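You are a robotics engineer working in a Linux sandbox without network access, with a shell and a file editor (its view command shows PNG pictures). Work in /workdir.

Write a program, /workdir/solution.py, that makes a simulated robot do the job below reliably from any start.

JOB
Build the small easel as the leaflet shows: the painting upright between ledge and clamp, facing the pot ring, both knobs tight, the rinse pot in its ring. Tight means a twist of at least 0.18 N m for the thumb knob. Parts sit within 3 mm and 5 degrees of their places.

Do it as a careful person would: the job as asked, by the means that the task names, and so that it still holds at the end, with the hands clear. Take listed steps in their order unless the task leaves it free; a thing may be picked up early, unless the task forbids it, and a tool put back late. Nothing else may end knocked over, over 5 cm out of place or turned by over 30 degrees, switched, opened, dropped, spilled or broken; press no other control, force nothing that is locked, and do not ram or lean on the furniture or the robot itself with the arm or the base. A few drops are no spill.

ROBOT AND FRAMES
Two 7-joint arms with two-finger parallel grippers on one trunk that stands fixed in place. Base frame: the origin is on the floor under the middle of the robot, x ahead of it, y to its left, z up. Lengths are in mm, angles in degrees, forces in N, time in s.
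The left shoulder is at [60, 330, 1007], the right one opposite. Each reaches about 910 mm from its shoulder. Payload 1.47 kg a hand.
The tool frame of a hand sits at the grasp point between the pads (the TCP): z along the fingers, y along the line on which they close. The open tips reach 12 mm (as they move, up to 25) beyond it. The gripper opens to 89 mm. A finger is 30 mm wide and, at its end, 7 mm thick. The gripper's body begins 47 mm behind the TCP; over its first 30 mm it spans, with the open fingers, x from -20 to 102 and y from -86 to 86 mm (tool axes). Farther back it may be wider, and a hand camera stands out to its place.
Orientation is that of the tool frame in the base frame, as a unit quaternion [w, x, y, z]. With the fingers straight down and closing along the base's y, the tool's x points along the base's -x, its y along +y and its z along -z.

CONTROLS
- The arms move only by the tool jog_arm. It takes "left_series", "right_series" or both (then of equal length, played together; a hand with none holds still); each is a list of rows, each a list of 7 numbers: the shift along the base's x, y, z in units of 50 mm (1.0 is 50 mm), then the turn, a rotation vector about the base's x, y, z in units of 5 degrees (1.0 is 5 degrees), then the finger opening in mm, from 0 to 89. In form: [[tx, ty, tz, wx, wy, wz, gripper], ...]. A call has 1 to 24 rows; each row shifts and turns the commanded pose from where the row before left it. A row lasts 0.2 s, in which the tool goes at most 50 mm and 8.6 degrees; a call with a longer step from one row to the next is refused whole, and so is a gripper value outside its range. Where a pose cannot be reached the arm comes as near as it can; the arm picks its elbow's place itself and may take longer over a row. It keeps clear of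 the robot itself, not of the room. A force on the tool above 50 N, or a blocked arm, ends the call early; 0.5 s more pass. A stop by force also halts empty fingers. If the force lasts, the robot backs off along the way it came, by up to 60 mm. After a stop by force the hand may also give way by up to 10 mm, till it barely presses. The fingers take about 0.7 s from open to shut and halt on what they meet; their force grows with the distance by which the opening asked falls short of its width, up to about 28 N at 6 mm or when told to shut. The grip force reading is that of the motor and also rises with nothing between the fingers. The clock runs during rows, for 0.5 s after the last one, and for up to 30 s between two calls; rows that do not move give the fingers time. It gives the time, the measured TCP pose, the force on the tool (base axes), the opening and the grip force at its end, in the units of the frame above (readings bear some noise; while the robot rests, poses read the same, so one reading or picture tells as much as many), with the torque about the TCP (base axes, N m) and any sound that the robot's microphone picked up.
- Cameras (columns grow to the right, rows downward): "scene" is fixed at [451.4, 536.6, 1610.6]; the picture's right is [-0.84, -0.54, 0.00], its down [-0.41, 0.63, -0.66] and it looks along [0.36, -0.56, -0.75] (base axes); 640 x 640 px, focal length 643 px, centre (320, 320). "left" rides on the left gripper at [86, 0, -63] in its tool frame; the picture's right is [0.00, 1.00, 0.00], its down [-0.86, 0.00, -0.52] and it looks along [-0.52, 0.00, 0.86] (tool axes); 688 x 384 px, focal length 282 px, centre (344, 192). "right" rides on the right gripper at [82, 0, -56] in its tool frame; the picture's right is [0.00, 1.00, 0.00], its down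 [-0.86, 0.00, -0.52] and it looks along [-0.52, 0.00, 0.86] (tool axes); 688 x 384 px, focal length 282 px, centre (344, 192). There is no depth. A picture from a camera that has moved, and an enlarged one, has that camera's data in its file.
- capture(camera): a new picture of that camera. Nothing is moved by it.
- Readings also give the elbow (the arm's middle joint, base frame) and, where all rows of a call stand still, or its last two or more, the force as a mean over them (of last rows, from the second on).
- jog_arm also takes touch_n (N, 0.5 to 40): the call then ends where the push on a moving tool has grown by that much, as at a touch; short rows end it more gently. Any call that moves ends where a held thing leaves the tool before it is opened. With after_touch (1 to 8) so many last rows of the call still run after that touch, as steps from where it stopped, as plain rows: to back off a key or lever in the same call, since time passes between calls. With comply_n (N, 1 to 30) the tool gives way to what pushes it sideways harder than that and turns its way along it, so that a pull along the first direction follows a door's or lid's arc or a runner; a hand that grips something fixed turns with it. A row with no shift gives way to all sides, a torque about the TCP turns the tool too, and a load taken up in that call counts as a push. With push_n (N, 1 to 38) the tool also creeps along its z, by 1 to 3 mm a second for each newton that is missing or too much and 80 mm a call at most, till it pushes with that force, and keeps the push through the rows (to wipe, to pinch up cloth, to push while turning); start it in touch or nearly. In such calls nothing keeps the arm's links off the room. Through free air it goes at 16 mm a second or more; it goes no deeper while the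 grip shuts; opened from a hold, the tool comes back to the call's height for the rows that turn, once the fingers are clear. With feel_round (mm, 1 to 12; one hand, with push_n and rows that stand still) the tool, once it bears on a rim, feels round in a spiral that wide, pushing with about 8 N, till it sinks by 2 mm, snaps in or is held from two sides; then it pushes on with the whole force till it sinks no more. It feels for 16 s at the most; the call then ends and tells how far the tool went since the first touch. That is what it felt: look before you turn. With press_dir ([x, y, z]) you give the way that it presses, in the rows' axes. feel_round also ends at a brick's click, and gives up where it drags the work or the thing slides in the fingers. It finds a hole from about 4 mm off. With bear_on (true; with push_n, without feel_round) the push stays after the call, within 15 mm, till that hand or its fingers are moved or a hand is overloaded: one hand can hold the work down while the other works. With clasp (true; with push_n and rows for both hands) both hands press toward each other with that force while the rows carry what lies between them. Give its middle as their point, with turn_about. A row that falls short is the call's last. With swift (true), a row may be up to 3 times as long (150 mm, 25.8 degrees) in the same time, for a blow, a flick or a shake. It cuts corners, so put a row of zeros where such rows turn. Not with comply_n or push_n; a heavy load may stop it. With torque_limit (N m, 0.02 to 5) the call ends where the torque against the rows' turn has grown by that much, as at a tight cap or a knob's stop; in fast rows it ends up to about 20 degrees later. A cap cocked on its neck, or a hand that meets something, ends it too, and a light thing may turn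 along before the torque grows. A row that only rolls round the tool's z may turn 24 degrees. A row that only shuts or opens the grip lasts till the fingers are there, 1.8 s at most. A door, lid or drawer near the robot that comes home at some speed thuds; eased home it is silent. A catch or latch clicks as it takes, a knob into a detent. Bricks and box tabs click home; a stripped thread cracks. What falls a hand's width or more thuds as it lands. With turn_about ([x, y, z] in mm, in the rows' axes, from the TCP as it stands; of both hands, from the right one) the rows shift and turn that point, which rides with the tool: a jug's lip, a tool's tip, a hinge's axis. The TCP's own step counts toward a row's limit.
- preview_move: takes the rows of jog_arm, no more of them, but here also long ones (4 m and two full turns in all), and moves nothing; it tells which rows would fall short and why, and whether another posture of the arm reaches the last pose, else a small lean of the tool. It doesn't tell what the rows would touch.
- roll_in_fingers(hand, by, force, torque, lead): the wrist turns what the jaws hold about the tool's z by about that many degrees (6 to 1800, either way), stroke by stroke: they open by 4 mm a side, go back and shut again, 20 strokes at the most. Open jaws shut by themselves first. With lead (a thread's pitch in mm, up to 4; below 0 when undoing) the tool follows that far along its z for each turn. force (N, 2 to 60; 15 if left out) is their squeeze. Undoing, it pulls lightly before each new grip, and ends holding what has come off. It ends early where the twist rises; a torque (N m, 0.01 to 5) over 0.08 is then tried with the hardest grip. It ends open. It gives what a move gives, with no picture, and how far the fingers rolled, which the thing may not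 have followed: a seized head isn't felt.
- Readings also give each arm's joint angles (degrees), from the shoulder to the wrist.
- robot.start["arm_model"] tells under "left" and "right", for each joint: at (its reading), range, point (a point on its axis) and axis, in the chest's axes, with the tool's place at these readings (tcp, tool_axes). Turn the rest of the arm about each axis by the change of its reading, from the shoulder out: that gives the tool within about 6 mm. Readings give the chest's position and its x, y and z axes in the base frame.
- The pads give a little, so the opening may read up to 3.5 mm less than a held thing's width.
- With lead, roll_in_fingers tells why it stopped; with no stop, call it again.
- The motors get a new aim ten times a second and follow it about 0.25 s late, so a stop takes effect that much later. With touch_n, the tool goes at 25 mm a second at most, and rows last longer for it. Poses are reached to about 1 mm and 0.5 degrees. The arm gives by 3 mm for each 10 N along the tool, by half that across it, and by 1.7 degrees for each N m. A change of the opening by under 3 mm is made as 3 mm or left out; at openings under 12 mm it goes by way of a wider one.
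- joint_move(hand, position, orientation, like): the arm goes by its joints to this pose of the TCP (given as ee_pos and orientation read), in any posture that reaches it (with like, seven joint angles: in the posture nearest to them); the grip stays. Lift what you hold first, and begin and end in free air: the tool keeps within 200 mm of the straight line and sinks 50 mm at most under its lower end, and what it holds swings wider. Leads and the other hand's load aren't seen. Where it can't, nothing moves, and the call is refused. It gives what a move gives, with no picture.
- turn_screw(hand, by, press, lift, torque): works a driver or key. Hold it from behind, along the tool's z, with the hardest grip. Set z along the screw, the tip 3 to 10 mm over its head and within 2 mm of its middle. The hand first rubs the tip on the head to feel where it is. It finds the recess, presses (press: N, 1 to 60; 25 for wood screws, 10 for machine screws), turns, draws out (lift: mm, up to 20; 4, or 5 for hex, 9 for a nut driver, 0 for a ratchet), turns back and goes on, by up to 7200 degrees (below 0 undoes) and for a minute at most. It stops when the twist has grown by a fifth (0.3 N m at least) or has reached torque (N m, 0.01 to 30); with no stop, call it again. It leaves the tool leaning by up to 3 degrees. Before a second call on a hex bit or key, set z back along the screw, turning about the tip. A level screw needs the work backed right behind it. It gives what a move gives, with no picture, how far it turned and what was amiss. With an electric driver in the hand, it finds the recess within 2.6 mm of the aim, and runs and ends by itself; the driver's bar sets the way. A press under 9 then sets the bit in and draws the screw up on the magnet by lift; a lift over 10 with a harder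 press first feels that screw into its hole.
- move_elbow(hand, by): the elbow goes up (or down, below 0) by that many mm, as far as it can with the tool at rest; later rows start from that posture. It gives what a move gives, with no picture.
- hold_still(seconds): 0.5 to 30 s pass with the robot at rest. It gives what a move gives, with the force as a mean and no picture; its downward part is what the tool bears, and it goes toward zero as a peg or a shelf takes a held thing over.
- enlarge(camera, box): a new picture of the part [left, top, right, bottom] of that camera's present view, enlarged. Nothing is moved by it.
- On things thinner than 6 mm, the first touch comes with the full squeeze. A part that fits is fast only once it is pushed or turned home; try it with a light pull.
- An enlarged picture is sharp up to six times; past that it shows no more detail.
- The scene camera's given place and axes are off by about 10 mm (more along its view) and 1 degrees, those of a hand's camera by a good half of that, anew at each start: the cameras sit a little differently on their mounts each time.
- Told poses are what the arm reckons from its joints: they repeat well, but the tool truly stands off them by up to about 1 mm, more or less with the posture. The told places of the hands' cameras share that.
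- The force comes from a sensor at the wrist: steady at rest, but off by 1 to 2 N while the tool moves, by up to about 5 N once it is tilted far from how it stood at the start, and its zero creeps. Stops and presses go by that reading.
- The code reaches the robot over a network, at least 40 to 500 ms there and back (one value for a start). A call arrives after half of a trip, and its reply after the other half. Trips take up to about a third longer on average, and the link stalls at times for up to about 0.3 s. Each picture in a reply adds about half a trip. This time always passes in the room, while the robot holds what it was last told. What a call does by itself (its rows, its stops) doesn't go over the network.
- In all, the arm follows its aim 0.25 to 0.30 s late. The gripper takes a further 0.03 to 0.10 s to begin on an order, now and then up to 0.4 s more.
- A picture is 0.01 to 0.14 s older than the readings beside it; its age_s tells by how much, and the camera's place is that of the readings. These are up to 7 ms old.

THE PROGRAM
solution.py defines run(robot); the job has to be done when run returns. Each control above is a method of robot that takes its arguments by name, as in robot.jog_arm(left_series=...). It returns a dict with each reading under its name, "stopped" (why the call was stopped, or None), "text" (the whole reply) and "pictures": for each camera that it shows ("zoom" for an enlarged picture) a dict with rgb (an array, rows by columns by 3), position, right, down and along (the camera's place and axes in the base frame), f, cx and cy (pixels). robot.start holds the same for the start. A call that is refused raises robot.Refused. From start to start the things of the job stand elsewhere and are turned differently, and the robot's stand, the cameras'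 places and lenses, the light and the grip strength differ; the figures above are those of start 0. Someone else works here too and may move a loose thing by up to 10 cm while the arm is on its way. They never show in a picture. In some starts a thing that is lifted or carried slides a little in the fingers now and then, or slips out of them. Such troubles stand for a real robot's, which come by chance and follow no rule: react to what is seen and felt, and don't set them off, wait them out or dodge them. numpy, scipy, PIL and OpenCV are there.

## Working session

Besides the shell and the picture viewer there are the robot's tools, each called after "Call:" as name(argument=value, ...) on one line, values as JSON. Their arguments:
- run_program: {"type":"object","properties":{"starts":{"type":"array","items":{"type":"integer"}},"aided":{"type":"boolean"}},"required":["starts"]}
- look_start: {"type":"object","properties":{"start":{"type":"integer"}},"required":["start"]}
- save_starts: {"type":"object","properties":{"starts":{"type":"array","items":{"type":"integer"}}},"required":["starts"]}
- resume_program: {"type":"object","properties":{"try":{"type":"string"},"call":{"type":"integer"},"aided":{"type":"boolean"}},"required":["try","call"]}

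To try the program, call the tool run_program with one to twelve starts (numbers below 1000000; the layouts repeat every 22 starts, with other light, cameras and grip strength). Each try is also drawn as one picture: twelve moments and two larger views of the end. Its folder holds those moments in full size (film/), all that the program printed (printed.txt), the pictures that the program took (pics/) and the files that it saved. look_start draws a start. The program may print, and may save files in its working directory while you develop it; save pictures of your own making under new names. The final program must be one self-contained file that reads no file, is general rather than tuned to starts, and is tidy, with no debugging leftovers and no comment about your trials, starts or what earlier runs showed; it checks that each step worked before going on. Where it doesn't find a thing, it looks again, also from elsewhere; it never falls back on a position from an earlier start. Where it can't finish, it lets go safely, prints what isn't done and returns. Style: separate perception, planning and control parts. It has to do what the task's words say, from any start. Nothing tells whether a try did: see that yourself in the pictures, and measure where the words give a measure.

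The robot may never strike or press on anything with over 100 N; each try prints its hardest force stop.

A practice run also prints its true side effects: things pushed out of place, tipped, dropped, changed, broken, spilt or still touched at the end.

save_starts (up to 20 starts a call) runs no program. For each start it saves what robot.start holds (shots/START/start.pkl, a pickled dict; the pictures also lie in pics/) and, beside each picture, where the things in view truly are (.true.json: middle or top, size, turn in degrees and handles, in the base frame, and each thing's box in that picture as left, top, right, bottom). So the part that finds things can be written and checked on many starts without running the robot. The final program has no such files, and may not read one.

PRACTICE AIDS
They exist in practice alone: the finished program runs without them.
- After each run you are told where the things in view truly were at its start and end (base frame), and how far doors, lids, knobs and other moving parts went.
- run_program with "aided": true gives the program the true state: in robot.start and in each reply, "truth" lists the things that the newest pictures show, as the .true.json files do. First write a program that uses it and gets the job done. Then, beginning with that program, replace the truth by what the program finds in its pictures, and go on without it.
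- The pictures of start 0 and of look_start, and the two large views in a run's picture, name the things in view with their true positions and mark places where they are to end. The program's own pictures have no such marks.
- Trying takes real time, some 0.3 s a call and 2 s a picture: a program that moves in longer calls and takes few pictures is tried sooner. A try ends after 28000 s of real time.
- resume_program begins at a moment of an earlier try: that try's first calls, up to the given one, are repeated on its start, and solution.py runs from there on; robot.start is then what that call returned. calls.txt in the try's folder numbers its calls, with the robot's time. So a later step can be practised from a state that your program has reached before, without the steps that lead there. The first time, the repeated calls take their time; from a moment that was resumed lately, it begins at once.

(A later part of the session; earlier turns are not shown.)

Call:
run_program(starts=[93,78,80,81,83,84,85,86], aided=true)

```text
start 93: the program ran to its end; ended at 1205 s after 457 calls; force stops 0; side effects: none; picture: runs/035_start93/film.png
truly, at the start (base frame, mm): easel base middle [686.0, -101.0, 769.0], turned -109.0 degrees; easel mast middle [699.0, 71.0, 748.0], turned -92.0 degrees; spacer block middle [597.0, 236.0, 753.0], turned -93.0 degrees; easel mast middle [666.0, -288.0, 748.0], turned -81.0 degrees; spacer block middle [564.0, 295.0, 753.0], turned -57.0 degrees; canvas ledge middle [647.0, 141.0, 750.0], turned 3.0 degrees; balloon painting middle [786.0, -478.0, 813.0], turned -93.0 degrees; canvas clamp middle [602.0, -359.0, 750.0], turned -2.0 degrees; head rail middle [641.0, -453.0, 747.0], turned -18.0 degrees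; rinse pot middle [769.0, 274.0, 765.0], turned -60.0 degrees; thumb knob middle [655.0, 215.0, 749.0], turned -101.0 degrees; thumb knob middle [654.0, 310.0, 749.0], turned -101.0 degrees
truly, at the end (base frame, mm): easel base middle [606.0, -69.0, 769.0], turned 29.0 degrees; easel mast middle [633.0, -6.0, 889.0], turned -60.0 degrees; spacer block middle [641.0, -20.0, 807.0], turned -61.0 degrees; easel mast middle [538.0, -60.0, 889.0], turned 29.0 degrees; spacer block middle [545.0, -74.0, 807.0], turned -150.0 degrees; canvas ledge middle [595.0, -49.0, 832.0], turned 29.0 degrees; balloon painting middle [592.0, -46.0, 901.0], turned 29.0 degrees; canvas clamp middle [582.0, -25.0, 966.0], turned 29.0 degrees; head rail middle [574.0, -14.0, 1002.0], turned 30.0 degrees; rinse pot middle [695.0, -84.0, 781.0], turned 20.0 degrees; thumb knob middle [525.0, -38.0, 1017.0], turned -171.0 degrees; thumb knob middle [621.0, 16.0, 1017.0], turned -171.0 degrees; canvas stand middle [783.0, -478.0, 760.0], turned -93.0 degrees
The easel is built.

start 78: the program ran to its end; ended at 1051 s after 524 calls; force stops 0; side effects: none; picture: runs/035_start78/film.png
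truly, at the start (base frame, mm): easel base middle [716.0, -80.0, 769.0], turned -92.0 degrees; easel mast middle [703.0, 79.0, 748.0], turned -89.0 degrees; spacer block middle [525.0, 189.0, 753.0], turned -103.0 degrees; easel mast middle [660.0, -271.0, 748.0], turned -92.0 degrees; spacer block middle [572.0, 276.0, 753.0], turned -72.0 degrees; canvas ledge middle [747.0, 145.0, 750.0], turned 3.0 degrees; balloon painting middle [832.0, -435.0, 813.0], turned -63.0 degrees; canvas clamp middle [629.0, -348.0, 750.0], turned 0.0 degrees; head rail middle [618.0, -465.0, 747.0], turned 26.0 degrees; rinse pot middle [773.0, 286.0, 765.0], turned -111.0 degrees; thumb knob middle [601.0, 144.0, 749.0], turned -100.0 degrees; thumb knob middle [642.0, 236.0, 749.0], turned -56.0 degrees
truly, at the end (base frame, mm): easel base middle [608.0, -74.0, 769.0], turned 23.0 degrees; easel mast middle [642.0, -13.0, 889.0], turned -67.0 degrees; spacer block middle [547.0, -71.0, 807.0], turned -157.0 degrees; easel mast middle [541.0, -56.0, 889.0], turned 23.0 degrees; spacer block middle [649.0, -28.0, 807.0], turned -67.0 degrees; canvas ledge middle [599.0, -52.0, 832.0], turned 23.0 degrees; balloon painting middle [598.0, -48.0, 901.0], turned 23.0 degrees; canvas clamp middle [588.0, -27.0, 966.0], turned 23.0 degrees; head rail middle [582.0, -15.0, 1002.0], turned 24.0 degrees; rinse pot middle [695.0, -97.0, 781.0], turned -54.0 degrees; thumb knob middle [531.0, -33.0, 1017.0], turned -177.0 degrees; thumb knob middle [632.0, 9.0, 1017.0], turned -73.0 degrees; canvas stand middle [832.0, -435.0, 760.0], turned -63.0 degrees
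Trouble: the rail could not be gripped
Trouble: the rail lies elsewhere
The easel is built.

start 80: the program ran to its end; ended at 970 s after 462 calls; force stops 0; side effects: none; picture: runs/035_start80/film.png
truly, at the start (base frame, mm): easel base middle [736.0, -107.0, 769.0], turned -94.0 degrees; easel mast middle [720.0, 59.0, 748.0], turned -92.0 degrees; spacer block middle [554.0, 221.0, 753.0], turned -106.0 degrees; easel mast middle [655.0, -273.0, 748.0], turned -90.0 degrees; spacer block middle [593.0, 333.0, 753.0], turned -116.0 degrees; canvas ledge middle [657.0, 127.0, 750.0], turned -1.0 degrees; balloon painting middle [888.0, -336.0, 813.0], turned -103.0 degrees; canvas clamp middle [630.0, -342.0, 750.0], turned 0.0 degrees; head rail middle [645.0, -447.0, 747.0], turned 32.0 degrees; rinse pot middle [758.0, 249.0, 765.0], turned -64.0 degrees; thumb knob middle [648.0, 203.0, 749.0], turned -98.0 degrees; thumb knob middle [649.0, 269.0, 749.0], turned -71.0 degrees
truly, at the end (base frame, mm): easel base middle [610.0, -71.0, 769.0], turned 24.0 degrees; easel mast middle [543.0, -55.0, 889.0], turned -67.0 degrees; spacer block middle [549.0, -69.0, 807.0], turned -66.0 degrees; easel mast middle [643.0, -10.0, 889.0], turned 24.0 degrees; spacer block middle [650.0, -24.0, 807.0], turned -67.0 degrees; canvas ledge middle [601.0, -49.0, 832.0], turned 24.0 degrees; balloon painting middle [600.0, -46.0, 901.0], turned 24.0 degrees; canvas clamp middle [590.0, -25.0, 966.0], turned 24.0 degrees; head rail middle [584.0, -12.0, 1002.0], turned 24.0 degrees; rinse pot middle [697.0, -93.0, 781.0], turned -3.0 degrees; thumb knob middle [533.0, -32.0, 1017.0], turned -174.0 degrees; thumb knob middle [633.0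, 12.0, 1017.0], turned -77.0 degrees
The easel is built.

start 81: the program ran to its end; ended at 1265 s after 480 calls; force stops 0; side effects: none; picture: runs/035_start81/film.png
truly, at the start (base frame, mm): easel base middle [653.0, -103.0, 769.0], turned -91.0 degrees; easel mast middle [668.0, 74.0, 748.0], turned -99.0 degrees; spacer block middle [593.0, 236.0, 753.0], turned -85.0 degrees; easel mast middle [726.0, -265.0, 748.0], turned -88.0 degrees; spacer block middle [533.0, 286.0, 753.0], turned -118.0 degrees; canvas ledge middle [627.0, 152.0, 750.0], turned -1.0 degrees; balloon painting middle [830.0, -395.0, 813.0], turned -63.0 degrees; canvas clamp middle [601.0, -349.0, 750.0], turned 8.0 degrees; head rail middle [596.0, -448.0, 747.0], turned -22.0 degrees; rinse pot middle [753.0, 222.0, 765.0], turned -79.0 degrees; thumb knob middle [657.0, 216.0, 749.0], turned -92.0 degrees; thumb knob middle [680.0, 314.0, 749.0], turned -71.0 degrees
truly, at the end (base frame, mm): easel base middle [604.0, -63.0, 769.0], turned 20.0 degrees; easel mast middle [538.0, -41.0, 889.0], turned 20.0 degrees; spacer block middle [647.0, -19.0, 807.0], turned -70.0 degrees; easel mast middle [642.0, -4.0, 889.0], turned 20.0 degrees; spacer block middle [544.0, -56.0, 807.0], turned -160.0 degrees; canvas ledge middle [597.0, -40.0, 832.0], turned 20.0 degrees; balloon painting middle [594.0, -37.0, 901.0], turned 20.0 degrees; canvas clamp middle [588.0, -15.0, 966.0], turned 20.0 degrees; head rail middle [582.0, -2.0, 1002.0], turned 20.0 degrees; rinse pot middle [689.0, -90.0, 781.0], turned -5.0 degrees; thumb knob middle [530.0, -18.0, 1017.0], turned -113.0 degrees; thumb knob middle [634.0, 19.0, 1017.0], turned -165.0 degrees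; canvas stand middle [830.0, -395.0, 760.0], turned -63.0 degrees
The easel is built.

start 83: the program ran to its end; ended at 1114 s after 482 calls; force stops 0; side effects: none; picture: runs/035_start83/film.png
truly, at the start (base frame, mm): easel base middle [697.0, -105.0, 769.0], turned -83.0 degrees; easel mast middle [688.0, 62.0, 748.0], turned -95.0 degrees; spacer block middle [518.0, 140.0, 753.0], turned -100.0 degrees; easel mast middle [640.0, -284.0, 748.0], turned -99.0 degrees; spacer block middle [584.0, 315.0, 753.0], turned -85.0 degrees; canvas ledge middle [671.0, 151.0, 750.0], turned -5.0 degrees; balloon painting middle [890.0, -335.0, 813.0], turned -101.0 degrees; canvas clamp middle [686.0, -358.0, 750.0], turned 2.0 degrees; head rail middle [771.0, -478.0, 747.0], turned 12.0 degrees; rinse pot middle [764.0, 293.0, 765.0], turned -94.0 degrees; thumb knob middle [688.0, 232.0, 749.0], turned -72.0 degrees; thumb knob middle [669.0, 331.0, 749.0], turned -96.0 degrees
truly, at the end (base frame, mm): easel base middle [594.0, -66.0, 769.0], turned 23.0 degrees; easel mast middle [626.0, -5.0, 889.0], turned -67.0 degrees; spacer block middle [633.0, -20.0, 808.0], turned -67.0 degrees; easel mast middle [525.0, -48.0, 888.0], turned 23.0 degrees; spacer block middle [532.0, -63.0, 806.0], turned -68.0 degrees; canvas ledge middle [583.0, -44.0, 831.0], turned 23.0 degrees; balloon painting middle [581.0, -40.0, 900.0], turned 23.0 degrees; canvas clamp middle [570.0, -19.0, 966.0], turned 23.0 degrees; head rail middle [564.0, -5.0, 1001.0], turned 24.0 degrees; rinse pot middle [680.0, -89.0, 783.0], turned -40.0 degrees; thumb knob middle [513.0, -24.0, 1016.0], turned -159.0 degrees; thumb knob middle [614.0, 19.0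, 1017.0], turned -167.0 degrees
The easel is built.

start 84: the program ran to its end; ended at 1094 s after 480 calls; force stops 0; side effects: none; picture: runs/035_start84/film.png
truly, at the start (base frame, mm): easel base middle [702.0, -94.0, 769.0], turned -110.0 degrees; easel mast middle [649.0, 88.0, 748.0], turned -87.0 degrees; spacer block middle [679.0, 278.0, 753.0], turned -103.0 degrees; easel mast middle [685.0, -275.0, 748.0], turned -90.0 degrees; spacer block middle [569.0, 276.0, 753.0], turned -112.0 degrees; canvas ledge middle [660.0, 150.0, 750.0], turned 1.0 degrees; balloon painting middle [904.0, -321.0, 813.0], turned -96.0 degrees; canvas clamp middle [592.0, -347.0, 750.0], turned 18.0 degrees; head rail middle [640.0, -460.0, 747.0], turned 1.0 degrees; rinse pot middle [780.0, 251.0, 765.0], turned -62.0 degrees; thumb knob middle [645.0, 217.0, 749.0], turned -91.0 degrees; thumb knob middle [734.0, 321.0, 749.0], turned -114.0 degrees
truly, at the end (base frame, mm): easel base middle [606.0, -70.0, 769.0], turned 25.0 degrees; easel mast middle [639.0, -9.0, 889.0], turned -65.0 degrees; spacer block middle [645.0, -23.0, 807.0], turned -65.0 degrees; easel mast middle [539.0, -54.0, 889.0], turned 24.0 degrees; spacer block middle [545.0, -69.0, 807.0], turned -65.0 degrees; canvas ledge middle [597.0, -48.0, 832.0], turned 25.0 degrees; balloon painting middle [595.0, -45.0, 901.0], turned 25.0 degrees; canvas clamp middle [585.0, -24.0, 966.0], turned 25.0 degrees; head rail middle [579.0, -11.0, 1002.0], turned 25.0 degrees; rinse pot middle [693.0, -91.0, 781.0], turned 20.0 degrees; thumb knob middle [628.0, 14.0, 1017.0], turned -109.0 degrees; thumb knob middle [529.0, -32.0, 1017.0], turned 155.0 degrees
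The easel is built.

start 85: the program ran to its end; ended at 1156 s after 459 calls; force stops 0; side effects: none; picture: runs/035_start85/film.png
truly, at the start (base frame, mm): easel base middle [676.0, -116.0, 769.0], turned -99.0 degrees; easel mast middle [701.0, 61.0, 748.0], turned -85.0 degrees; spacer block middle [639.0, 276.0, 753.0], turned -97.0 degrees; easel mast middle [638.0, -295.0, 748.0], turned -87.0 degrees; spacer block middle [537.0, 222.0, 753.0], turned -72.0 degrees; canvas ledge middle [676.0, 155.0, 750.0], turned -2.0 degrees; balloon painting middle [796.0, -482.0, 813.0], turned -83.0 degrees; canvas clamp middle [616.0, -361.0, 750.0], turned 3.0 degrees; head rail middle [637.0, -437.0, 747.0], turned 12.0 degrees; rinse pot middle [770.0, 263.0, 765.0], turned -109.0 degrees; thumb knob middle [670.0, 222.0, 749.0], turned -101.0 degrees; thumb knob middle [688.0, 323.0, 749.0], turned -84.0 degrees; canvas stand middle [796.0, -482.0, 760.0], turned -83.0 degrees
truly, at the end (base frame, mm): easel base middle [605.0, -69.0, 769.0], turned 29.0 degrees; easel mast middle [632.0, -6.0, 889.0], turned -61.0 degrees; spacer block middle [640.0, -20.0, 807.0], turned -61.0 degrees; easel mast middle [536.0, -59.0, 889.0], turned 29.0 degrees; spacer block middle [544.0, -73.0, 807.0], turned -151.0 degrees; canvas ledge middle [594.0, -49.0, 832.0], turned 29.0 degrees; balloon painting middle [591.0, -46.0, 901.0], turned 29.0 degrees; canvas clamp middle [581.0, -25.0, 966.0], turned 29.0 degrees; head rail middle [573.0, -13.0, 1002.0], turned 29.0 degrees; rinse pot middle [693.0, -84.0, 781.0], turned -33.0 degrees; thumb knob middle [524.0, -38.0, 1017.0], turned -154.0 degrees; thumb knob middle [620.0, 16.0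, 1017.0], turned -131.0 degrees; canvas stand middle [796.0, -482.0, 760.0], turned -83.0 degrees
The easel is built.

start 86: the program ran to its end; ended at 983 s after 453 calls; force stops 0; side effects: none; picture: runs/035_start86/film.png
truly, at the start (base frame, mm): easel base middle [661.0, -88.0, 769.0], turned -81.0 degrees; easel mast middle [686.0, 75.0, 748.0], turned -90.0 degrees; spacer block middle [566.0, 217.0, 753.0], turned -76.0 degrees; easel mast middle [655.0, -265.0, 748.0], turned -99.0 degrees; spacer block middle [671.0, 300.0, 753.0], turned -109.0 degrees; canvas ledge middle [679.0, 133.0, 750.0], turned 4.0 degrees; balloon painting middle [866.0, -436.0, 813.0], turned -94.0 degrees; canvas clamp middle [713.0, -352.0, 750.0], turned 13.0 degrees; head rail middle [627.0, -470.0, 747.0], turned -14.0 degrees; rinse pot middle [741.0, 246.0, 765.0], turned -95.0 degrees; thumb knob middle [681.0, 206.0, 749.0], turned -97.0 degrees; thumb knob middle [746.0, 312.0, 749.0], turned -97.0 degrees
truly, at the end (base frame, mm): easel base middle [606.0, -74.0, 769.0], turned 18.0 degrees; easel mast middle [541.0, -52.0, 889.0], turned -163.0 degrees; spacer block middle [650.0, -32.0, 807.0], turned -72.0 degrees; easel mast middle [645.0, -18.0, 889.0], turned 18.0 degrees; spacer block middle [545.0, -67.0, 807.0], turned -72.0 degrees; canvas ledge middle [599.0, -53.0, 832.0], turned 18.0 degrees; balloon painting middle [598.0, -49.0, 901.0], turned 18.0 degrees; canvas clamp middle [591.0, -28.0, 967.0], turned 18.0 degrees; head rail middle [586.0, -15.0, 1002.0], turned 18.0 degrees; rinse pot middle [690.0, -104.0, 781.0], turned -24.0 degrees; thumb knob middle [638.0, 5.0, 1018.0], turned -113.0 degrees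; thumb knob middle [534.0, -30.0, 1018.0], turned -168.0 degrees; canvas stand middle [856.0, -436.0, 760.0], turned -94.0 degrees
The easel is built.
```

```bash
cd /workdir/runs; for s in 93 78 80 81 83 84 85 86; do echo "--- $s"; grep -E "^(#>|!!|# place_base|== place_base|END)" 035_start$s/log.txt | cut -c1-200; done
```

```text
--- 93
#> tow at step 2 ('spacer', 0)
== place_base call 30 t=58
# place_base True base [604.9 -92.7 768.9] err [-0.1  1.3 -0.1] yaw 29.8/30.0 tilt 0.2/0 cpu 3.1
#> towing [605.  -92.4 740.2] -> [ 650.  -123.8  740.2] ('right', 57, np.float64(3.8))
#> TOW AWAY [ 45.  -31.4   0. ] right 57
#> away base [ 646.8 -118.5  769.2] err [-0.2  1.5  0.2] yaw 29.8/30.0 tilt 0.1/0 aim [ 650.  -123.8  740.2]
== place_base call 113 t=237
#> towing [ 646.8 -118.5  740.5] -> [605. -68. 740.] ('left', 40, np.float64(2.1))
# place_base True base [606.4 -69.7 768.5] err [ 0.4  1.3 -0.5] yaw 29.0/29.0 tilt 0.0/0 cpu 3.3
!! The easel is built. 
END t=1205 cpu 134 mem 427
--- 78
#> tow at step 5 ('painting', 0)
== place_base call 32 t=46
#> towing [716.8 -80.8 740. ] -> [605. -86. 740.] ('right', 57, np.float64(3.2))
# place_base False base [654.8 -85.8 768.6] err [ 0.8 -0.8 -0.4] yaw -93.4/-93.0 tilt 0.1/0 cpu 3.2
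== place_base call 44 t=92
# place_base True base [604.1 -86.6 768.8] err [ 0.1 -0.6 -0.2] yaw 25.2/25.0 tilt 0.0/0 cpu 3.2
#> towing [604.9 -86.2 740. ] -> [ 655.9 -118.4  740. ] ('right', 57, np.float64(3.7))
#> TOW AWAY [ 50.9 -32.2   0. ] right 57
#> away base [ 654.2 -116.8  768.8] err [ 0.2  0.2 -0.2] yaw 24.6/25.0 tilt 0.1/0 aim [ 655.9 -118.4  740. ]
== place_base call 199 t=306
#> towing [ 654.2 -116.8  740.1] -> [605. -68. 740.] ('left', 40, np.float64(3.4))
# place_base True base [609.3 -73.6 768.9] err [ 1.3  0.4 -0.1] yaw 23.1/23.0 tilt 0.2/0 cpu 3.4
!! Trouble: the rail could not be gripped 
!! Trouble: the rail lies elsewhere 
!! The easel is built. 
END t=1051 cpu 138 mem 427
--- 80
#> tow at step 2 ('spacer', 0)
== place_base call 31 t=44
#> towing [ 735.7 -106.7  739.9] -> [605. -98. 740.] ('right', 57, np.float64(3.3))
# place_base False base [ 674.2 -104.3  769. ] err [0.2 0.7 0. ] yaw -95.5/-96.0 tilt 0.1/0 cpu 3.0
== place_base call 43 t=90
# place_base True base [606.5 -96.9 769.1] err [-0.5  1.1  0.1] yaw 25.1/25.0 tilt 0.2/0 cpu 3.0
#> towing [606.7 -96.8 739.9] -> [ 658.3 -108.6  739.9] ('left', 40, np.float64(4.3))
#> TOW AWAY [ 51.6 -11.8   0. ] left 40
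#> away base [ 657.9 -108.4  768.8] err [-1.1  0.6 -0.2] yaw 25.0/25.0 tilt 0.1/0 aim [ 658.3 -108.6  739.9]
== place_base call 131 t=194
#> towing [ 657.9 -108.3  740.1] -> [605. -68. 740.] ('left', 40, np.float64(2.1))
# place_base True base [609.5 -69.6 768.8] err [-0.5  1.4 -0.2] yaw 24.0/24.0 tilt 0.2/0 cpu 3.2
!! The easel is built. 
END t=970 cpu 137 mem 446
--- 81
#> tow at step 9 ('knob', 1)
== place_base call 31 t=62
# place_base True base [605.1 -92.8 768.8] err [ 0.1  0.2 -0.2] yaw 20.0/20.0 tilt 0.2/0 cpu 3.1
#> towing [605.2 -92.2 739.2] -> [589.3 -40.5 739.2] ('left', 40, np.float64(3.7))
#> TOW AWAY [-15.8  51.7   0. ] left 40
#> away base [588.1 -41.2 768.5] err [-0.9  2.8 -0.5] yaw 19.0/18.0 tilt 0.4/1 aim [589.3 -40.5 739.2]
== place_base call 342 t=835
#> towing [588.2 -41.2 739.8] -> [605. -68. 740.] ('right', 57, np.float64(3.8))
# place_base False base [595.3 -48.9 768.7] err [-0.7  2.1 -0.3] yaw 18.5/18.0 tilt 0.3/1 cpu 2.8
== place_base call 354 t=860
#> towing [595.5 -49.  739.9] -> [605. -68. 740.] ('left', 40, np.float64(3.7))
# place_base True base [603.6 -62.2 768.8] err [-0.4  0.8 -0.2] yaw 19.3/20.0 tilt 0.2/0 cpu 2.8
!! The easel is built. 
END t=1264 cpu 136 mem 425
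--- 83
#> tow at step 8 ('knob', 0)
== place_base call 32 t=54
# place_base True base [ 606.4 -109.2  768.9] err [ 0.4 -0.2 -0.1] yaw 25.2/25.0 tilt 0.1/0 cpu 7.7
#> towing [ 606.1 -109.   740.2] -> [591.2 -56.7 740.2] ('left', 40, np.float64(4.1))
#> TOW AWAY [-15.   52.2   0. ] left 40
#> away base [590.2 -61.7 768.5] err [ 0.2  3.3 -0.5] yaw 23.0/23.0 tilt 0.4/1 aim [591.2 -56.7 740.2]
== place_base call 273 t=467
#> towing [590.3 -61.8 739.7] -> [605. -68. 740.] ('right', 57, np.float64(3.8))
# place_base True base [599.7 -68.  768.8] err [-0.3  1.  -0.2] yaw 26.4/27.0 tilt 0.5/1 cpu 3.4
!! The easel is built. 
END t=1114 cpu 140 mem 418
--- 84
#> tow at step 1 ('mast', 1)
== place_base call 33 t=52
# place_base True base [604.9 -80.3 768.6] err [ 0.9 -0.3 -0.4] yaw 24.9/25.0 tilt 0.1/0 cpu 3.0
#> towing [604.7 -80.2 740.3] -> [652.  -98.9 740.3] ('left', 40, np.float64(1.7))
#> TOW AWAY [ 47.3 -18.6   0. ] left 40
#> away base [652.6 -98.5 769. ] err [ 0.6 -0.5  0. ] yaw 25.2/25.0 tilt 0.1/0 aim [652.  -98.9 740.3]
== place_base call 89 t=169
#> towing [652.6 -98.5 740.3] -> [605. -68. 740.] ('left', 40, np.float64(1.6))
# place_base True base [606.7 -69.8 768.9] err [ 0.7  0.2 -0.1] yaw 24.7/25.0 tilt 0.0/0 cpu 3.1
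!! The easel is built. 
END t=1094 cpu 131 mem 421
--- 85
#> tow at step 1 ('mast', 1)
== place_base call 30 t=58
# place_base True base [ 606.2 -103.9  768.8] err [ 0.2  1.1 -0.2] yaw 29.5/30.0 tilt 0.1/0 cpu 2.9
#> towing [ 605.9 -103.6  740.3] -> [635.3 -61.3 740.3] ('right', 40, np.float64(1.6))
#> TOW AWAY [29.5 42.3  0. ] right 40
#> away base [636.  -60.5 768.8] err [ 0.   1.5 -0.2] yaw 29.4/29.0 tilt 0.1/0 aim [635.3 -61.3 740.3]
== place_base call 87 t=189
#> towing [636.  -60.6 740. ] -> [605. -68. 740.] ('right', 40, np.float64(1.6))
# place_base True base [605.9 -68.4 768.8] err [ 0.9  1.6 -0.2] yaw 29.3/29.0 tilt 0.1/0 cpu 3.5
!! The easel is built. 
END t=1156 cpu 130 mem 421
--- 86
#> tow at step 9 ('knob', 1)
== place_base call 30 t=46
# place_base True base [605.  -91.8 768.5] err [ 1.   0.2 -0.5] yaw 19.8/20.0 tilt 0.2/0 cpu 3.4
#> towing [604.5 -91.5 739.6] -> [ 645.6 -110.2  739.6] ('left', 40, np.float64(3.5))
#> TOW AWAY [ 41.1 -18.7   0. ] left 40
#> away base [ 640.9 -110.9  768.8] err [-0.1  1.1 -0.2] yaw 20.7/20.0 tilt 0.2/0 aim [ 645.6 -110.2  739.6]
== place_base call 319 t=632
#> towing [ 641.  -111.   740.1] -> [605. -68. 740.] ('left', 40, np.float64(3.7))
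# place_base True base [605.6 -73.9 769.1] err [-0.4  0.1  0.1] yaw 18.1/18.0 tilt 0.2/0 cpu 3.2
!! The easel is built. 
END t=983 cpu 133 mem 423
```

View /workdir/runs/035_start83/film.png

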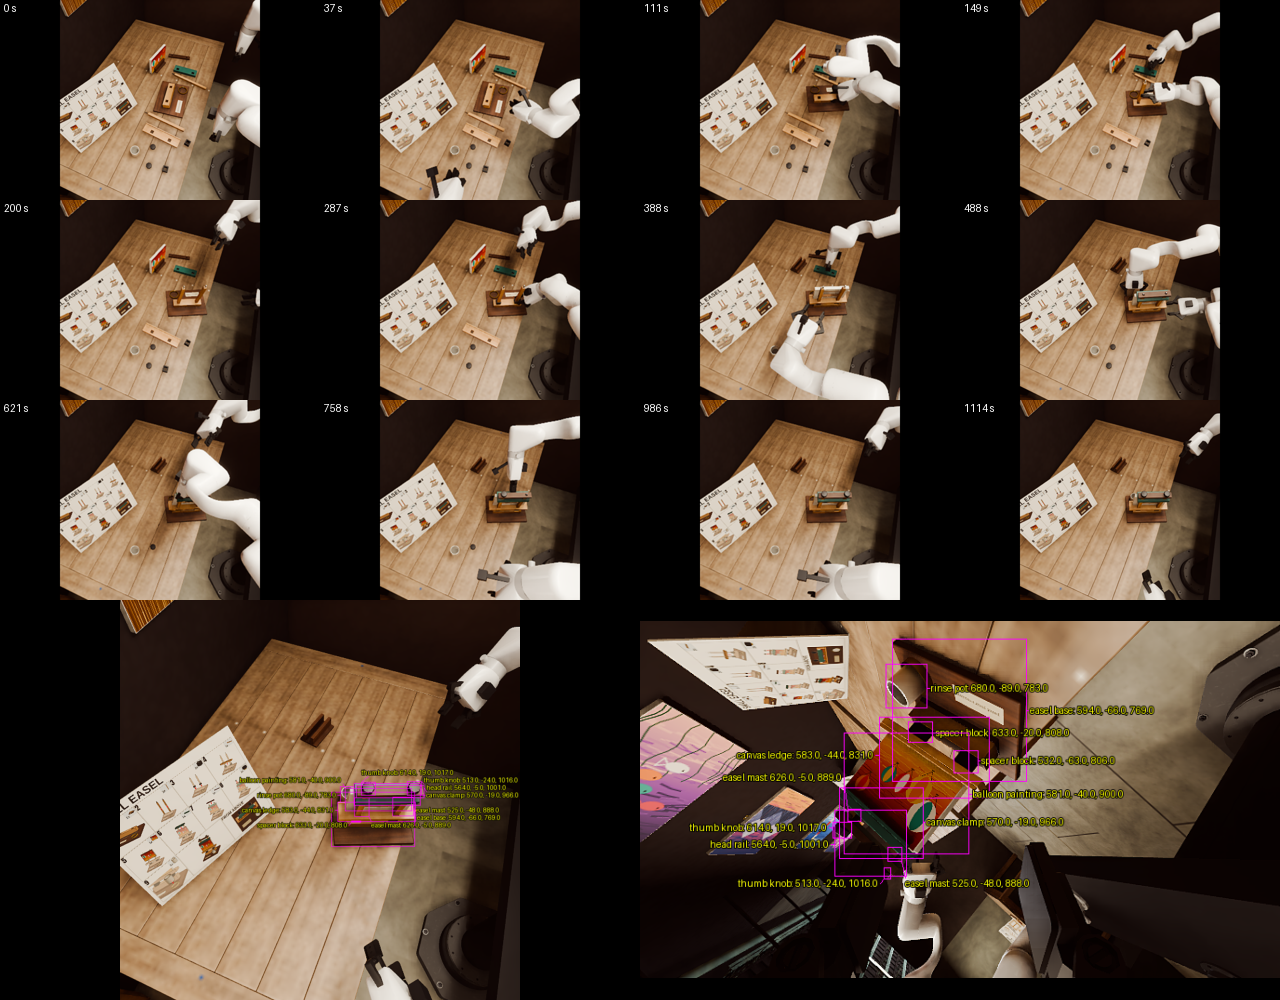

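```bash
cd /workdir/runs; grep -n -A28 "TOW AWAY" 035_start83/log.txt | cut -c1-220 | head -70; sed -n '/def working_places/,/^$/p' /workdir/dev/src/45_ways.py
```

```text
359:#> TOW AWAY [-15.   52.2   0. ] left 40
360-  260 joint l [ 25.  16.  35. 124. -20.  86. -58.] dq1 t=448 p [267.6, 96.5, 850.0] F [0.1, 0.1, -0.3] g 66.3  
361-  261 joint l [ 34.  49.  45.  84. -86.  74. -22.] dq3 t=451 p [475.7, -213.5, 871.4] F [0.3, 0.2, -0.5] g 66.3  
362-  262 joint l [  46.   62.   35.   85. -103.  100.  -30.] dq3 t=452 p [476.6, -145.0, 796.8] F [0.3, 0.4, -1.7] g 66.3  
363-  263 jog_a l (1, [0.0, 0.0, 0.0, 0.0, 0.0, 0.0, 62.0])   t=453 p [476.8, -144.9, 797.0] F [0.5, 0.2, -1.5] g 62.4  
364-  264 capture left
365-  265 capture scene
366-# before_pick base [ 606.9 -107.8  768.9] err [ 0.9  1.2 -0.1] yaw 24.7/25.0 tilt 0.1/0 cpu 1.0
367-  266 jog_a l (4, [46.5, 22.0, -12.6, 0.3, -0.1, -0.3, 62.0]) touch_n=8   t=458 p [523.8, -122.5, 784.0] F [0.6, 0.4, -1.6] g 62.4  
368-  267 capture left
369-# between_fingers True bas:0.85/22 cpu 0.0
370-  268 jog_a l (1, [0.0, 0.0, 0.0, 0.0, 0.0, 0.0, 0.0])   t=460 p [523.7, -122.9, 784.3] F [0.4, 0.8, -1.6] g 40.2  
371-  269 jog_a l (14, [-16.1, 50.9, 0.4, -0.3, -0.0, 0.3, 0.0])   t=464 p [507.1, -76.3, 783.9] F [1.8, -4.4, -1.5] g 40.2  
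372-  270 jog_a l (1, [0.0, 0.0, 0.0, 0.0, 0.0, 0.0, 54.0])   t=466 p [507.0, -76.2, 783.8] F [0.6, 0.2, -1.3] g 53.4  
373-  271 jog_a l (5, [-53.7, -21.9, 15.4, 0.0, 0.0, 0.0, 54.0])   t=467 p [454.5, -94.7, 799.5] F [0.5, 0.3, -1.6] g 53.4  
374-  272 capture left
375-  273 capture scene
376-#> away base [590.2 -61.7 768.5] err [ 0.2  3.3 -0.5] yaw 23.0/23.0 tilt 0.4/1 aim [591.2 -56.7 740.2]
377-== mount knob 0 call 273 t=467
378-== place_base call 273 t=467
379-#> towing [590.3 -61.8 739.7] -> [605. -68. 740.] ('right', 57, np.float64(3.8))
380-  274 joint r [15. 25. -4. 77.  3. 76. 35.] dq1 t=471 p [653.5, -200.4, 1008.5] F [0.3, -0.6, -0.3] g 40.2  
381-  275 joint r [15. 48.  3. 70. 14. 64. 77.] dq0 t=473 p [677.2, -88.7, 831.4] F [-0.5, -0.4, 0.0] g 40.2  
382-  276 jog_a r (1, [0.0, 0.0, 0.0, 0.0, 0.0, 0.0, 79.0])   t=475 p [677.2, -88.8, 832.1] F [-0.2, -0.1, -0.3] g 78.8  
383-  277 capture right
384-  278 capture scene
385-# before_pick base [589.4 -63.2 768.5] err [-0.6  1.8 -0.5] yaw 22.6/23.0 tilt 0.7/1 cpu 1.1
386-  279 jog_a r (4, [-0.7, -2.0, -55.0, -0.5, -0.4, -0.4, 79.0]) touch_n=8   t=479 p [676.8, -90.6, 776.7] F [-0.2, -0.3, 0.3] g 79.2  
387-  280 capture right
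    def working_places(self, base):
        """Free places for the base, best first, from which both arms reach all along the masts."""
        others = self.world.standing(without=self.world.going_with(base))
        boxes = [b for thing in others for b in thing.boxes()]
        handles = np.array([np.r_[thing.middle, 8 if thing.shape.radius > 60 else 20] for thing in others])
        rim = apply(shift(z=8), [(x, y, 0) for x in np.linspace(-120, 120, 25) for y in (-92, 92)]
                    + [(x, y, 0) for x in (-120, -60, 0, 60, 120) for y in np.linspace(-92, 92, 19)])
        rated = []
        for x, y, yaw in itertools.product(range(575, 636, 10), range(-140, -39, 6), range(0, 31, 5)):
            T = shift(x, y, TABLE_Z) @ turn(Z, yaw)
            edge = apply(T, rim)
            room = box_distances(edge, boxes).min()
            elbow_room = (box_distances(handles[:, :3], base.boxes(T)).min(1) - handles[:, 3]).min()
            overhang = self.world.table_edge - edge[:, 0].min()
            far_knob = T @ MAST_FRAME @ shift(MAST_X, 4, MAST_TIP + 25) @ turn(X, 179)
            cost = (3 * min(stretch_cost(arm, far_knob) for arm in self.world.arms.values())
                    + ((step_between(WORKING_PLACE, T)[[0, 1, 5]] / (15, 25, 8)) ** 2).sum()
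                    + (max(0, 16 - room) / 4) ** 2 + (max(0, 36 - elbow_room) / 5) ** 2
                    + (max(0, overhang - 10) / 12) ** 2)
            if room > 6 and np.isfinite(cost):
                rated.append((cost, T))
        return [T for _, T in sorted(rated, key=lambda place: place[0])]
```

```bash
cd /workdir/runs; grep -n -B16 -A34 "rail could not be gripped" 035_start78/log.txt | cut -c1-230; cat /workdir/dev/src/45_ways.py
```

```text
357-  259 enlarge scene
358-# after_placing True clamp [590.2 -28.5 966.7] err [ 1.2 -0.5 -0.3] yaw 22.6/23.0 tilt 13.7/14 | bas:0.95/285 cla:0.97/341 led:0.96/169 pai:0.92/141 mas:0.94/220 mas:0.93/195 spa:0.57/42 spa:0.24/16 | 0 cla[-0.1  0.2  0.2 -2.7
359-== mount rail 0 call 259 t=392
360-# next_move right [ 618.5 -466.5  745.9] cost 2.1 table False hook None toolz [0.0, -0.0, -1.0] -> [0.07, -0.18, -0.98] cpu 0.4
361-  260 joint l [   0.    9.  -24.  122.   76.   96. -133.] dq1 t=395 p [529.9, 261.8, 1034.4] F [0.3, -0.1, -0.4] g 53.5  
362-  261 joint r [30. 18. -4. 70. -7. 92.  2.] dq0 t=396 p [571.8, -114.2, 1109.8] F [0.7, -0.8, -0.4] g 64.3  
363-  262 joint r [-17.  27.   3. 106.  -2.  47. -40.] dq0 t=398 p [599.2, -473.9, 820.8] F [0.8, -0.1, 0.1] g 64.3  
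364-  263 jog_a r (1, [0.0, 0.0, 0.0, 0.0, 0.0, 0.0, 48.0])   t=399 p [599.7, -473.3, 820.4] F [0.3, -0.1, 0.0] g 47.5  
365-  264 capture right
366-  265 capture scene
367-# before_pick rail [ 618.  -466.3  746.1] err [-0.  -1.3 -0.9] yaw 26.0/26.0 tilt 0.2/0 cpu 1.0
368-  266 jog_a r (4, [-0.8, -0.0, -54.4, 0.0, -0.1, -0.1, 48.0]) touch_n=8   t=403 p [598.6, -473.4, 766.5] F [0.5, -0.5, 0.2] g 47.5  
369-  267 capture right
370-# between_fingers False rai:0.26/67 cpu 0.0
371-  268 jog_a r (1, [0.0, 0.0, 0.0, 0.0, 0.0, 0.0, 48.0])   t=404 p [598.5, -473.4, 766.5] F [0.5, 0.0, 0.1] g 47.5  
372-  269 jog_a r (7, [0.3, 0.1, 54.5, 0.0, -0.1, -0.1, 48.0])   t=406 p [598.2, -473.8, 821.3] F [0.4, -0.3, 0.0] g 47.5  
373:!! Trouble: the rail could not be gripped 
374-== recover rail 0 call 269 t=406
375-== find_missing None call 269 t=406
376-# find_missing [] cpu 0.0
377-== mount rail 0 call 269 t=406
378-# next_move right [ 618.  -466.3  746.1] cost 2.3 table False hook None toolz [0.12, 0.06, -0.99] -> [0.19, -0.12, -0.97] cpu 0.2
379-  270 joint l [   9.   16.  -22.  126.   95.  100. -140.] dq2 t=408 p [544.8, 174.0, 1026.9] F [0.7, -0.1, -0.3] g 53.5  
380-  271 joint r [-14.  26.  -1. 109.   8.  40. -48.] dq1 t=410 p [613.9, -465.6, 824.6] F [0.4, -0.3, 0.1] g 47.5  
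381-  272 jog_a r (1, [0.0, 0.0, 0.0, 0.0, 0.0, 0.0, 48.0])   t=410 p [613.9, -465.9, 824.7] F [0.3, -0.2, 0.0] g 47.5  
382-  273 capture right
383-  274 capture scene
384-# before_pick rail [ 551.5 -498.3  746.8] err [-0.5 -1.3 -0.2] yaw 26.1/26.0 tilt 0.0/0 cpu 1.3
385-!! Trouble: the rail lies elsewhere 
386-== recover rail 0 call 274 t=410
387-== find_missing None call 274 t=410
388-# find_missing [] cpu 0.0
389-== mount rail 0 call 274 t=410
390-# next_move right [ 551.5 -498.3  746.8] cost 2.0 table False hook None toolz [0.0, 0.0, -1.0] -> [0.07, -0.18, -0.98] cpu 0.2
391-  275 joint l [   0.    9.  -24.  122.   76.   96. -133.] dq3 t=414 p [529.7, 262.0, 1034.2] F [0.6, -0.1, -0.2] g 53.5  
392-  276 joint r [-18.  18.  -3. 119.   1.  43. -48.] dq2 t=416 p [532.8, -505.1, 822.1] F [0.4, -0.3, 0.2] g 47.5  
393-  277 jog_a r (1, [0.0, 0.0, 0.0, 0.0, 0.0, 0.0, 48.0])   t=418 p [532.8, -505.1, 822.1] F [0.3, -0.3, 0.1] g 47.5  
394-  278 capture right
395-  279 capture scene
396-# before_pick rail [ 551.6 -498.3  746.7] err [-0.4 -1.3 -0.3] yaw 25.9/26.0 tilt 0.1/0 cpu 0.9
397-  280 jog_a r (4, [-0.2, -0.2, -55.5, 0.1, -0.1, -0.1, 48.0]) touch_n=8   t=421 p [532.2, -506.0, 766.1] F [0.3, -0.3, 0.5] g 47.5  
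398-  281 capture right
399-# between_fingers True rai:0.80/67 cpu 0.0
400-  282 jog_a r (1, [0.0, 0.0, 0.0, 0.0, 0.0, 0.0, 0.0])   t=423 p [532.4, -506.0, 766.3] F [0.2, -0.1, 0.4] g 25.9  
401-  283 jog_a r (6, [0.1, 0.7, 55.3, -0.0, 0.0, -0.1, 0.0])   t=425 p [531.8, -505.1, 820.9] F [0.4, -0.1, -0.3] g 25.9  
402-  284 joint r [34. 16. -7. 71. -7. 94.  2.] dq2 t=427 p [555.3, -110.9, 1126.0] F [0.5, -0.4, -0.4] g 25.9  
403-  285 joint r [40. 28. -5. 63. -8. 91. 12.] dq3 t=428 p [560.2, -11.8, 1064.7] F [0.9, -0.3, -0.2] g 25.9  
404-  286 capture right
405-  287 enlarge left
406-  288 enlarge scene
407-# before_placing rail [ 582.5   -7.  1045.2] err [0.5 0.  0.2] yaw 23.3/23.0 tilt 10.9/11 | bas:0.95/313 cla:0.95/274 led:0.95/227 pai:0.91/129 mas:0.96/159 mas:0.92/169 spa:0.53/44 spa:0.64/40 rai:0.96/236 cpu 1.1

    def room(self, arm, q):
        """The least gap that an arm and its load have in the postures q (n, 7)."""
        hand = carried(arm.forward(q)[0], arm.load_balls())
        balls = np.concatenate([arm.link_balls(q)[:, 3:], hand], 1)
        other = self.world.arms[OTHER[arm.name]].balls()
        return np.minimum(clearance(balls, self.world.boxes()),
                          gap_between(balls[:, balls[0, :, 3] > 7], other[other[:, 3] > 7]) - 15)

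    def via_postures(self, arm, ends, extra):
        """Postures to pass through: round both ends, along the tool's straight line, and by chance."""
        found = []
        for q in ends:
            T = arm.forward(q)[0]
            inward = unit((arm.shoulder - T[:3, 3]) * [1, 1, 0])
            for v in (Z, Z + inward, inward + Z / 3, -T[:3, 2]):
                at = np.array([q])
                for distance in (40, 80, 130, 190, 260):
                    at, arrived = arm.follow(at, moved(T, unit(v) * distance))
                    if not arrived[0]:
                        break
                    found.append(at[0])
            found += [q + np.array([0, -lift, 0, bend, 0, wrist, 0])
                      for lift in (15, 30, 45) for bend in (-10, 15) for wrist in (0, lift - bend)]
        mix = self.chance.uniform(0, 1, (extra, 1)) + self.chance.normal(0, .25, (extra, 7))
        found += list(ends[0] + (ends[1] - ends[0]) * mix + self.chance.normal(0, 16, (extra, 7))
                      + [0, -8, 0, 0, 0, 0, 0])
        A, B = arm.forward(np.array(ends))[0]
        marks = [(t, Z * lift) for t in (.2, .35, .5, .65, .8) for lift in (10, 50, 110, 190)]
        marks += [(t, self.chance.uniform((-200, -200, 0), (100, 200, 0)) + Z * self.chance.exponential(90))
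                  for t in self.chance.uniform(0, 1, extra)]
        for t, aside in marks:
            q = arm.inverse(moved(blend(A, B, t), aside))
            found += list(q[np.argsort(norm(q - ends[0] - (ends[1] - ends[0]) * t, axis=1))[:1]])
        q = np.array(found)
        q = q[((q > JOINT_LOW + 5) & (q < JOINT_HIGH - 5)).all(1) & (q[:, 5] < 118)
              & (q[:, 3] > 32) & (q[:, 3] < 150) & ~self.barred(arm, q)]
        return q[self.room(arm, q) > 15]

    def leg_cost(self, arm, a, b, margin):
        """What a straight move in the joints costs beyond its length; infinite if it is not free."""
        for spacing in (9, 1.5):
            t = np.linspace(0, 1, int(np.abs(b - a).max() / spacing) + 3)[:, None]
            q = a + (b - a) * t
            T = arm.forward(q)[0]
            p, room = T[:, :3, 3], self.room(arm, q)
            wanted = np.minimum(margin, np.minimum(room[0] - 2 + .15 * norm(p - p[0], axis=1),
                                                   room[-1] - 2 + .15 * norm(p - p[-1], axis=1)))
            if ((room < wanted).any() or p[:, 2].min() < min(p[0, 2], p[-1, 2]) - 40
                    or norm(p - p[0] - (p[-1] - p[0]) * t, axis=1).max() > 180
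                    or self.barred(arm, q[np.abs(q - a).max(1) > 15]).any()):
                return np.inf
        cost = 2 * max(0, 30 - np.percentile(room, 30))
        if arm.held:    # should it slip, it is to land on the table, and from no great height
            load = (T @ arm.in_hand @ np.r_[arm.held.shape.middle, 1])[:, :3]
            outside = np.maximum(0, self.world.table_edge + 60 + (load[:, 2] - TABLE_Z) / 6 - load[:, 0])
            cost += outside.mean() * np.abs(b - a).max() / 15 + outside.max() / 2
            cost += .5 * max(0, load[:, 2].max() - max(load[0, 2], load[-1, 2]))
            cost += 3 * max(0, 10 - q[:, 5].min())
            if arm.held.kind in LEVEL:
                cost += 300 * max(0, .9 - (T @ arm.in_hand)[:, 2, 2].min())
        return cost

    def way(self, arm, goal):
        """Postures that lead from where the arm is to the goal by free straight moves, or None."""
        for extra, margin in ((20, 22), (60, 18), (160, 12)):
            q = np.vstack([arm.q, goal, self.via_postures(arm, [arm.q, goal], extra)])
            weights = 45 + norm((q[:, None] - q) * [1, 1, .8, .8, .5, .5, .3], axis=-1)
            checked = np.eye(len(q), dtype=bool)
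            while True:
                spent = (checked.sum() - len(q)) / (2 * (250 + 5 * extra))
                guessed = np.where(checked, weights, weights * (1 + 3 * spent) if spent < 1 else np.inf)
                before = dijkstra(np.where(np.isfinite(guessed), guessed, 0), indices=0,
                                  return_predecessors=True)[1]
                if before[1] < 0:
                    break
                nodes = [1]
                while nodes[0]:
                    nodes.insert(0, before[nodes[0]])
                legs = [(i, j) for i, j in zip(nodes, nodes[1:]) if not checked[i, j]]
                if not legs:
                    return q[nodes[1:]]
                for i, j in legs:
                    weights[i, j] = weights[j, i] = weights[i, j] + self.leg_cost(arm, q[i], q[j], margin)
                    checked[i, j] = checked[j, i] = True
        return None

    def escape(self, arm):
        """The shift that best takes a hand away from what is close round it, or None if it is free."""
        boxes, balls, back = self.world.boxes(), arm.load_balls(), -arm.T[:3, 2]
        if clearance(carried(arm.T, balls), boxes) > 15:
            return None

        def worth(v):
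            poses = moved(arm.T, np.outer((.2, .45, .7, 1), v))
            gaps = clearance(carried(poses, balls), boxes)
            return gaps[-1] + 10 * np.minimum(gaps, 0).sum() - min(stretch_cost(arm, poses[-1]), 200)
        return max(60 * unit([back, back + Z, Z, unit(back * [1, 1, 0]) + Z / 2]), key=worth)

    def aiming(self, arm, target, toward, distance, roll=0., dip=20.):
        """The tool pose whose camera sees the target from that side, `dip` off the tool's axis."""
        z = -unit(toward)
        up = Z if abs(z[2]) < .97 else unit((target - arm.shoulder) * [1, 1, 0])
        R = (frame((0, 0, 0), np.cross(z, up), z) @ turn(Z, roll) @ turn(Y, dip))[:3, :3]
        return pose(target - z * distance - R @ arm.lens[:3, 3], R)

    def route_balls(self, arm, route, gap=FULL_GAP):
        """Balls that cover an arm all along a route."""
        balls = np.concatenate([arm.link_balls(route.postures),
                                carried(route.poses, arm.hand_balls(gap))], 1).reshape(-1, 4)
        return balls[balls[:, 3] > 7]

    def lookout(self, arm, target, worth, distances=(300,), avoid=None, elevations=(20, 35, 50, 70)):
        """The best posture from which the arm's camera sees the target.

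        `worth` rates a camera pose; the arm keeps off the balls `avoid`.
        """
        poses = np.array([self.aiming(arm, target, heading(azimuth) + Z * np.tan(np.radians(elevation)),
                                      distance, roll, dip)
                          for azimuth in range(0, 360, 20) for elevation in elevations
                          for distance in distances
                          for roll, dip in ((0, 25), (-50, 25), (50, 25), (0, 10))])
        cost, hand = stretch_cost(arm, poses), arm.load_balls()
        poses, cost = poses[cost < 2], cost[cost < 2]
        balls = carried(poses, hand[hand[:, 3] > 7])
        free = clearance(balls, self.world.boxes()) > 40
        if avoid is not None:
            free &= gap_between(balls, avoid) > 45
        rated = sorted(((c / 2 - worth(T @ arm.lens), k) for k, (T, c) in enumerate(zip(poses, cost))
                        if free[k]))
        best = (np.inf, None)
        for guess, k in rated[:60]:
            if guess > best[0] - .2:
                break
            found = self.chain(arm, [poses[k]], near=arm.q)
            if found and guess + found[1] / 2 < best[0]:
                links = arm.link_balls(found[0][0])
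                if avoid is None or gap_between(links, avoid) > 35:
                    best = (guess + found[1] / 2, found[0][0])
        return best[1]

    def watching(self, move):
        """The posture in which the other arm best sees a move's end and is out of its way; or None."""
        arm, seat = move.arm, move.seat
        target, T = entry_of(move.thing, seat), move.place.poses[0]
        hand = np.vstack([carried(T, arm.hand_balls(move.grasp.width)),
                          arm.link_balls(move.place.postures[0])])
        boxes = self.world.solids(without=[move.thing])
        points = target + np.array(list(itertools.product((-25, 0, 25), repeat=3)))
        own = unit(apply(T @ arm.lens, (0, 0, 0)) - target)

        def worth(C):
            v = unit(C[:3, 3] - target)
            return (4 * (1 - hidden(points, C[:3, 3], boxes, hand).mean())
                    + 1.5 * norm(np.cross(v, own)) - 1.5 * abs(v[2] - .45))
        avoid = np.vstack([self.route_balls(arm, move.place), arm.balls()]
                          + ([self.route_balls(arm, move.pick)] if move.pick else [])
                          + ([np.r_[apply(T, Z * -95), 115]] if seat.straight else []))
        return self.lookout(self.world.arms[OTHER[arm.name]], target, worth, (280, 350), avoid)

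    def working_places(self, base):
        """Free places for the base, best first, from which both arms reach all along the masts."""
        others = self.world.standing(without=self.world.going_with(base))
        boxes = [b for thing in others for b in thing.boxes()]
        handles = np.array([np.r_[thing.middle, 8 if thing.shape.radius > 60 else 20] for thing in others])
        rim = apply(shift(z=8), [(x, y, 0) for x in np.linspace(-120, 120, 25) for y in (-92, 92)]
                    + [(x, y, 0) for x in (-120, -60, 0, 60, 120) for y in np.linspace(-92, 92, 19)])
        rated = []
        for x, y, yaw in itertools.product(range(575, 636, 10), range(-140, -39, 6), range(0, 31, 5)):
            T = shift(x, y, TABLE_Z) @ turn(Z, yaw)
            edge = apply(T, rim)
            room = box_distances(edge, boxes).min()
            elbow_room = (box_distances(handles[:, :3], base.boxes(T)).min(1) - handles[:, 3]).min()
            overhang = self.world.table_edge - edge[:, 0].min()
            far_knob = T @ MAST_FRAME @ shift(MAST_X, 4, MAST_TIP + 25) @ turn(X, 179)
            cost = (3 * min(stretch_cost(arm, far_knob) for arm in self.world.arms.values())
                    + ((step_between(WORKING_PLACE, T)[[0, 1, 5]] / (15, 25, 8)) ** 2).sum()
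                    + (max(0, 16 - room) / 4) ** 2 + (max(0, 36 - elbow_room) / 5) ** 2
                    + (max(0, overhang - 10) / 12) ** 2)
            if room > 6 and np.isfinite(cost):
                rated.append((cost, T))
        return [T for _, T in sorted(rated, key=lambda place: place[0])]
```

```bash
cd /workdir/runs; for d in 02[4-9]_* 03*_*; do [ -f $d/log.txt ] || continue; if grep -q "#> drops" $d/log.txt; then continue; fi; t=$(grep -E "^!! " $d/log.txt | grep -v "easel is built" | cut -c4-60 | sed 's/Trouble: //' | uniq | head -4 | tr '\n' '|'); echo "$d $(grep -c 'easel is built' $d/log.txt) $t"; done | cut -c1-230
```

```text
024_start46 1 the pot slipped out of the right hand |
024_start52 1 the ledge could not be gripped |the ledge lies elsewhere |
024_start55 1 the base slipped out of the left hand |
024_start58 1 the pot lies elsewhere |
025_start50 0 the spacer is not where it was |the knob is not seen in its place |no knob is to be seen |Not done: knob, pot |
025_start51 1 the mast is not where it was |
025_start53 1 
025_start54 1 the rail lies elsewhere |
025_start57 1 the base slipped out of the right hand |no free way for the left arm |
025_start60 1 
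025_start61 1 the knob could not be gripped |
025_start62 1 the mast lies elsewhere |
026_start50 0 
027_start50 0 the base is not where it was|
028_start50 0 
029_start63 0 
029_start64 0 
029_start65 1 
029_start66 1 
029_start67 0 the spacer does not go into its place |the ledge is not seen in its place |no ledge is to be seen |Not done: ledge, painting, clamp, rail, knob, knob, pot |
029_start68 1 the mast slipped out of the left hand |
029_start69 1 
029_start70 0 
029_start71 0 
029_start72 1 
029_start73 1 the clamp slipped out of the right hand |the pot lies elsewhere |
029_start74 0 
030_start67 1 
030_start73 1 
030_start75 1 
030_start76 1 
030_start77 1 the base lies elsewhere |
030_start78 0 the painting could not be gripped |the painting does not go into its place |Not done: painting, clamp, rail, knob, knob, pot |
030_start79 1 
030_start80 1 
033_start1008 1 
033_start78 1 
033_start81 1 
033_start82 1 the pot slipped out of the left hand |
033_start83 1 
033_start84 1 
033_start85 1 the pot could not be gripped |the pot lies elsewhere |
033_start86 1 the spacer could not be gripped |
034_start87 1 
034_start88 1 
034_start89 1 the clamp slipped out of the right hand |
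034_start90 1 
034_start91 1 the rail could not be gripped |the rail is not where it was |
034_start92 1 the rail slipped out of the right hand |
034_start93 0 the mast is far from where it should be |the knob cannot be reached |Not done: knob, knob, pot |
034_start94 1 the mast could not be gripped |the mast lies elsewhere |
035_start78 1 the rail could not be gripped |the rail lies elsewhere |
035_start80 1 
035_start81 1 
035_start83 1 
035_start84 1 
035_start85 1 
035_start86 1 
035_start93 1 
```

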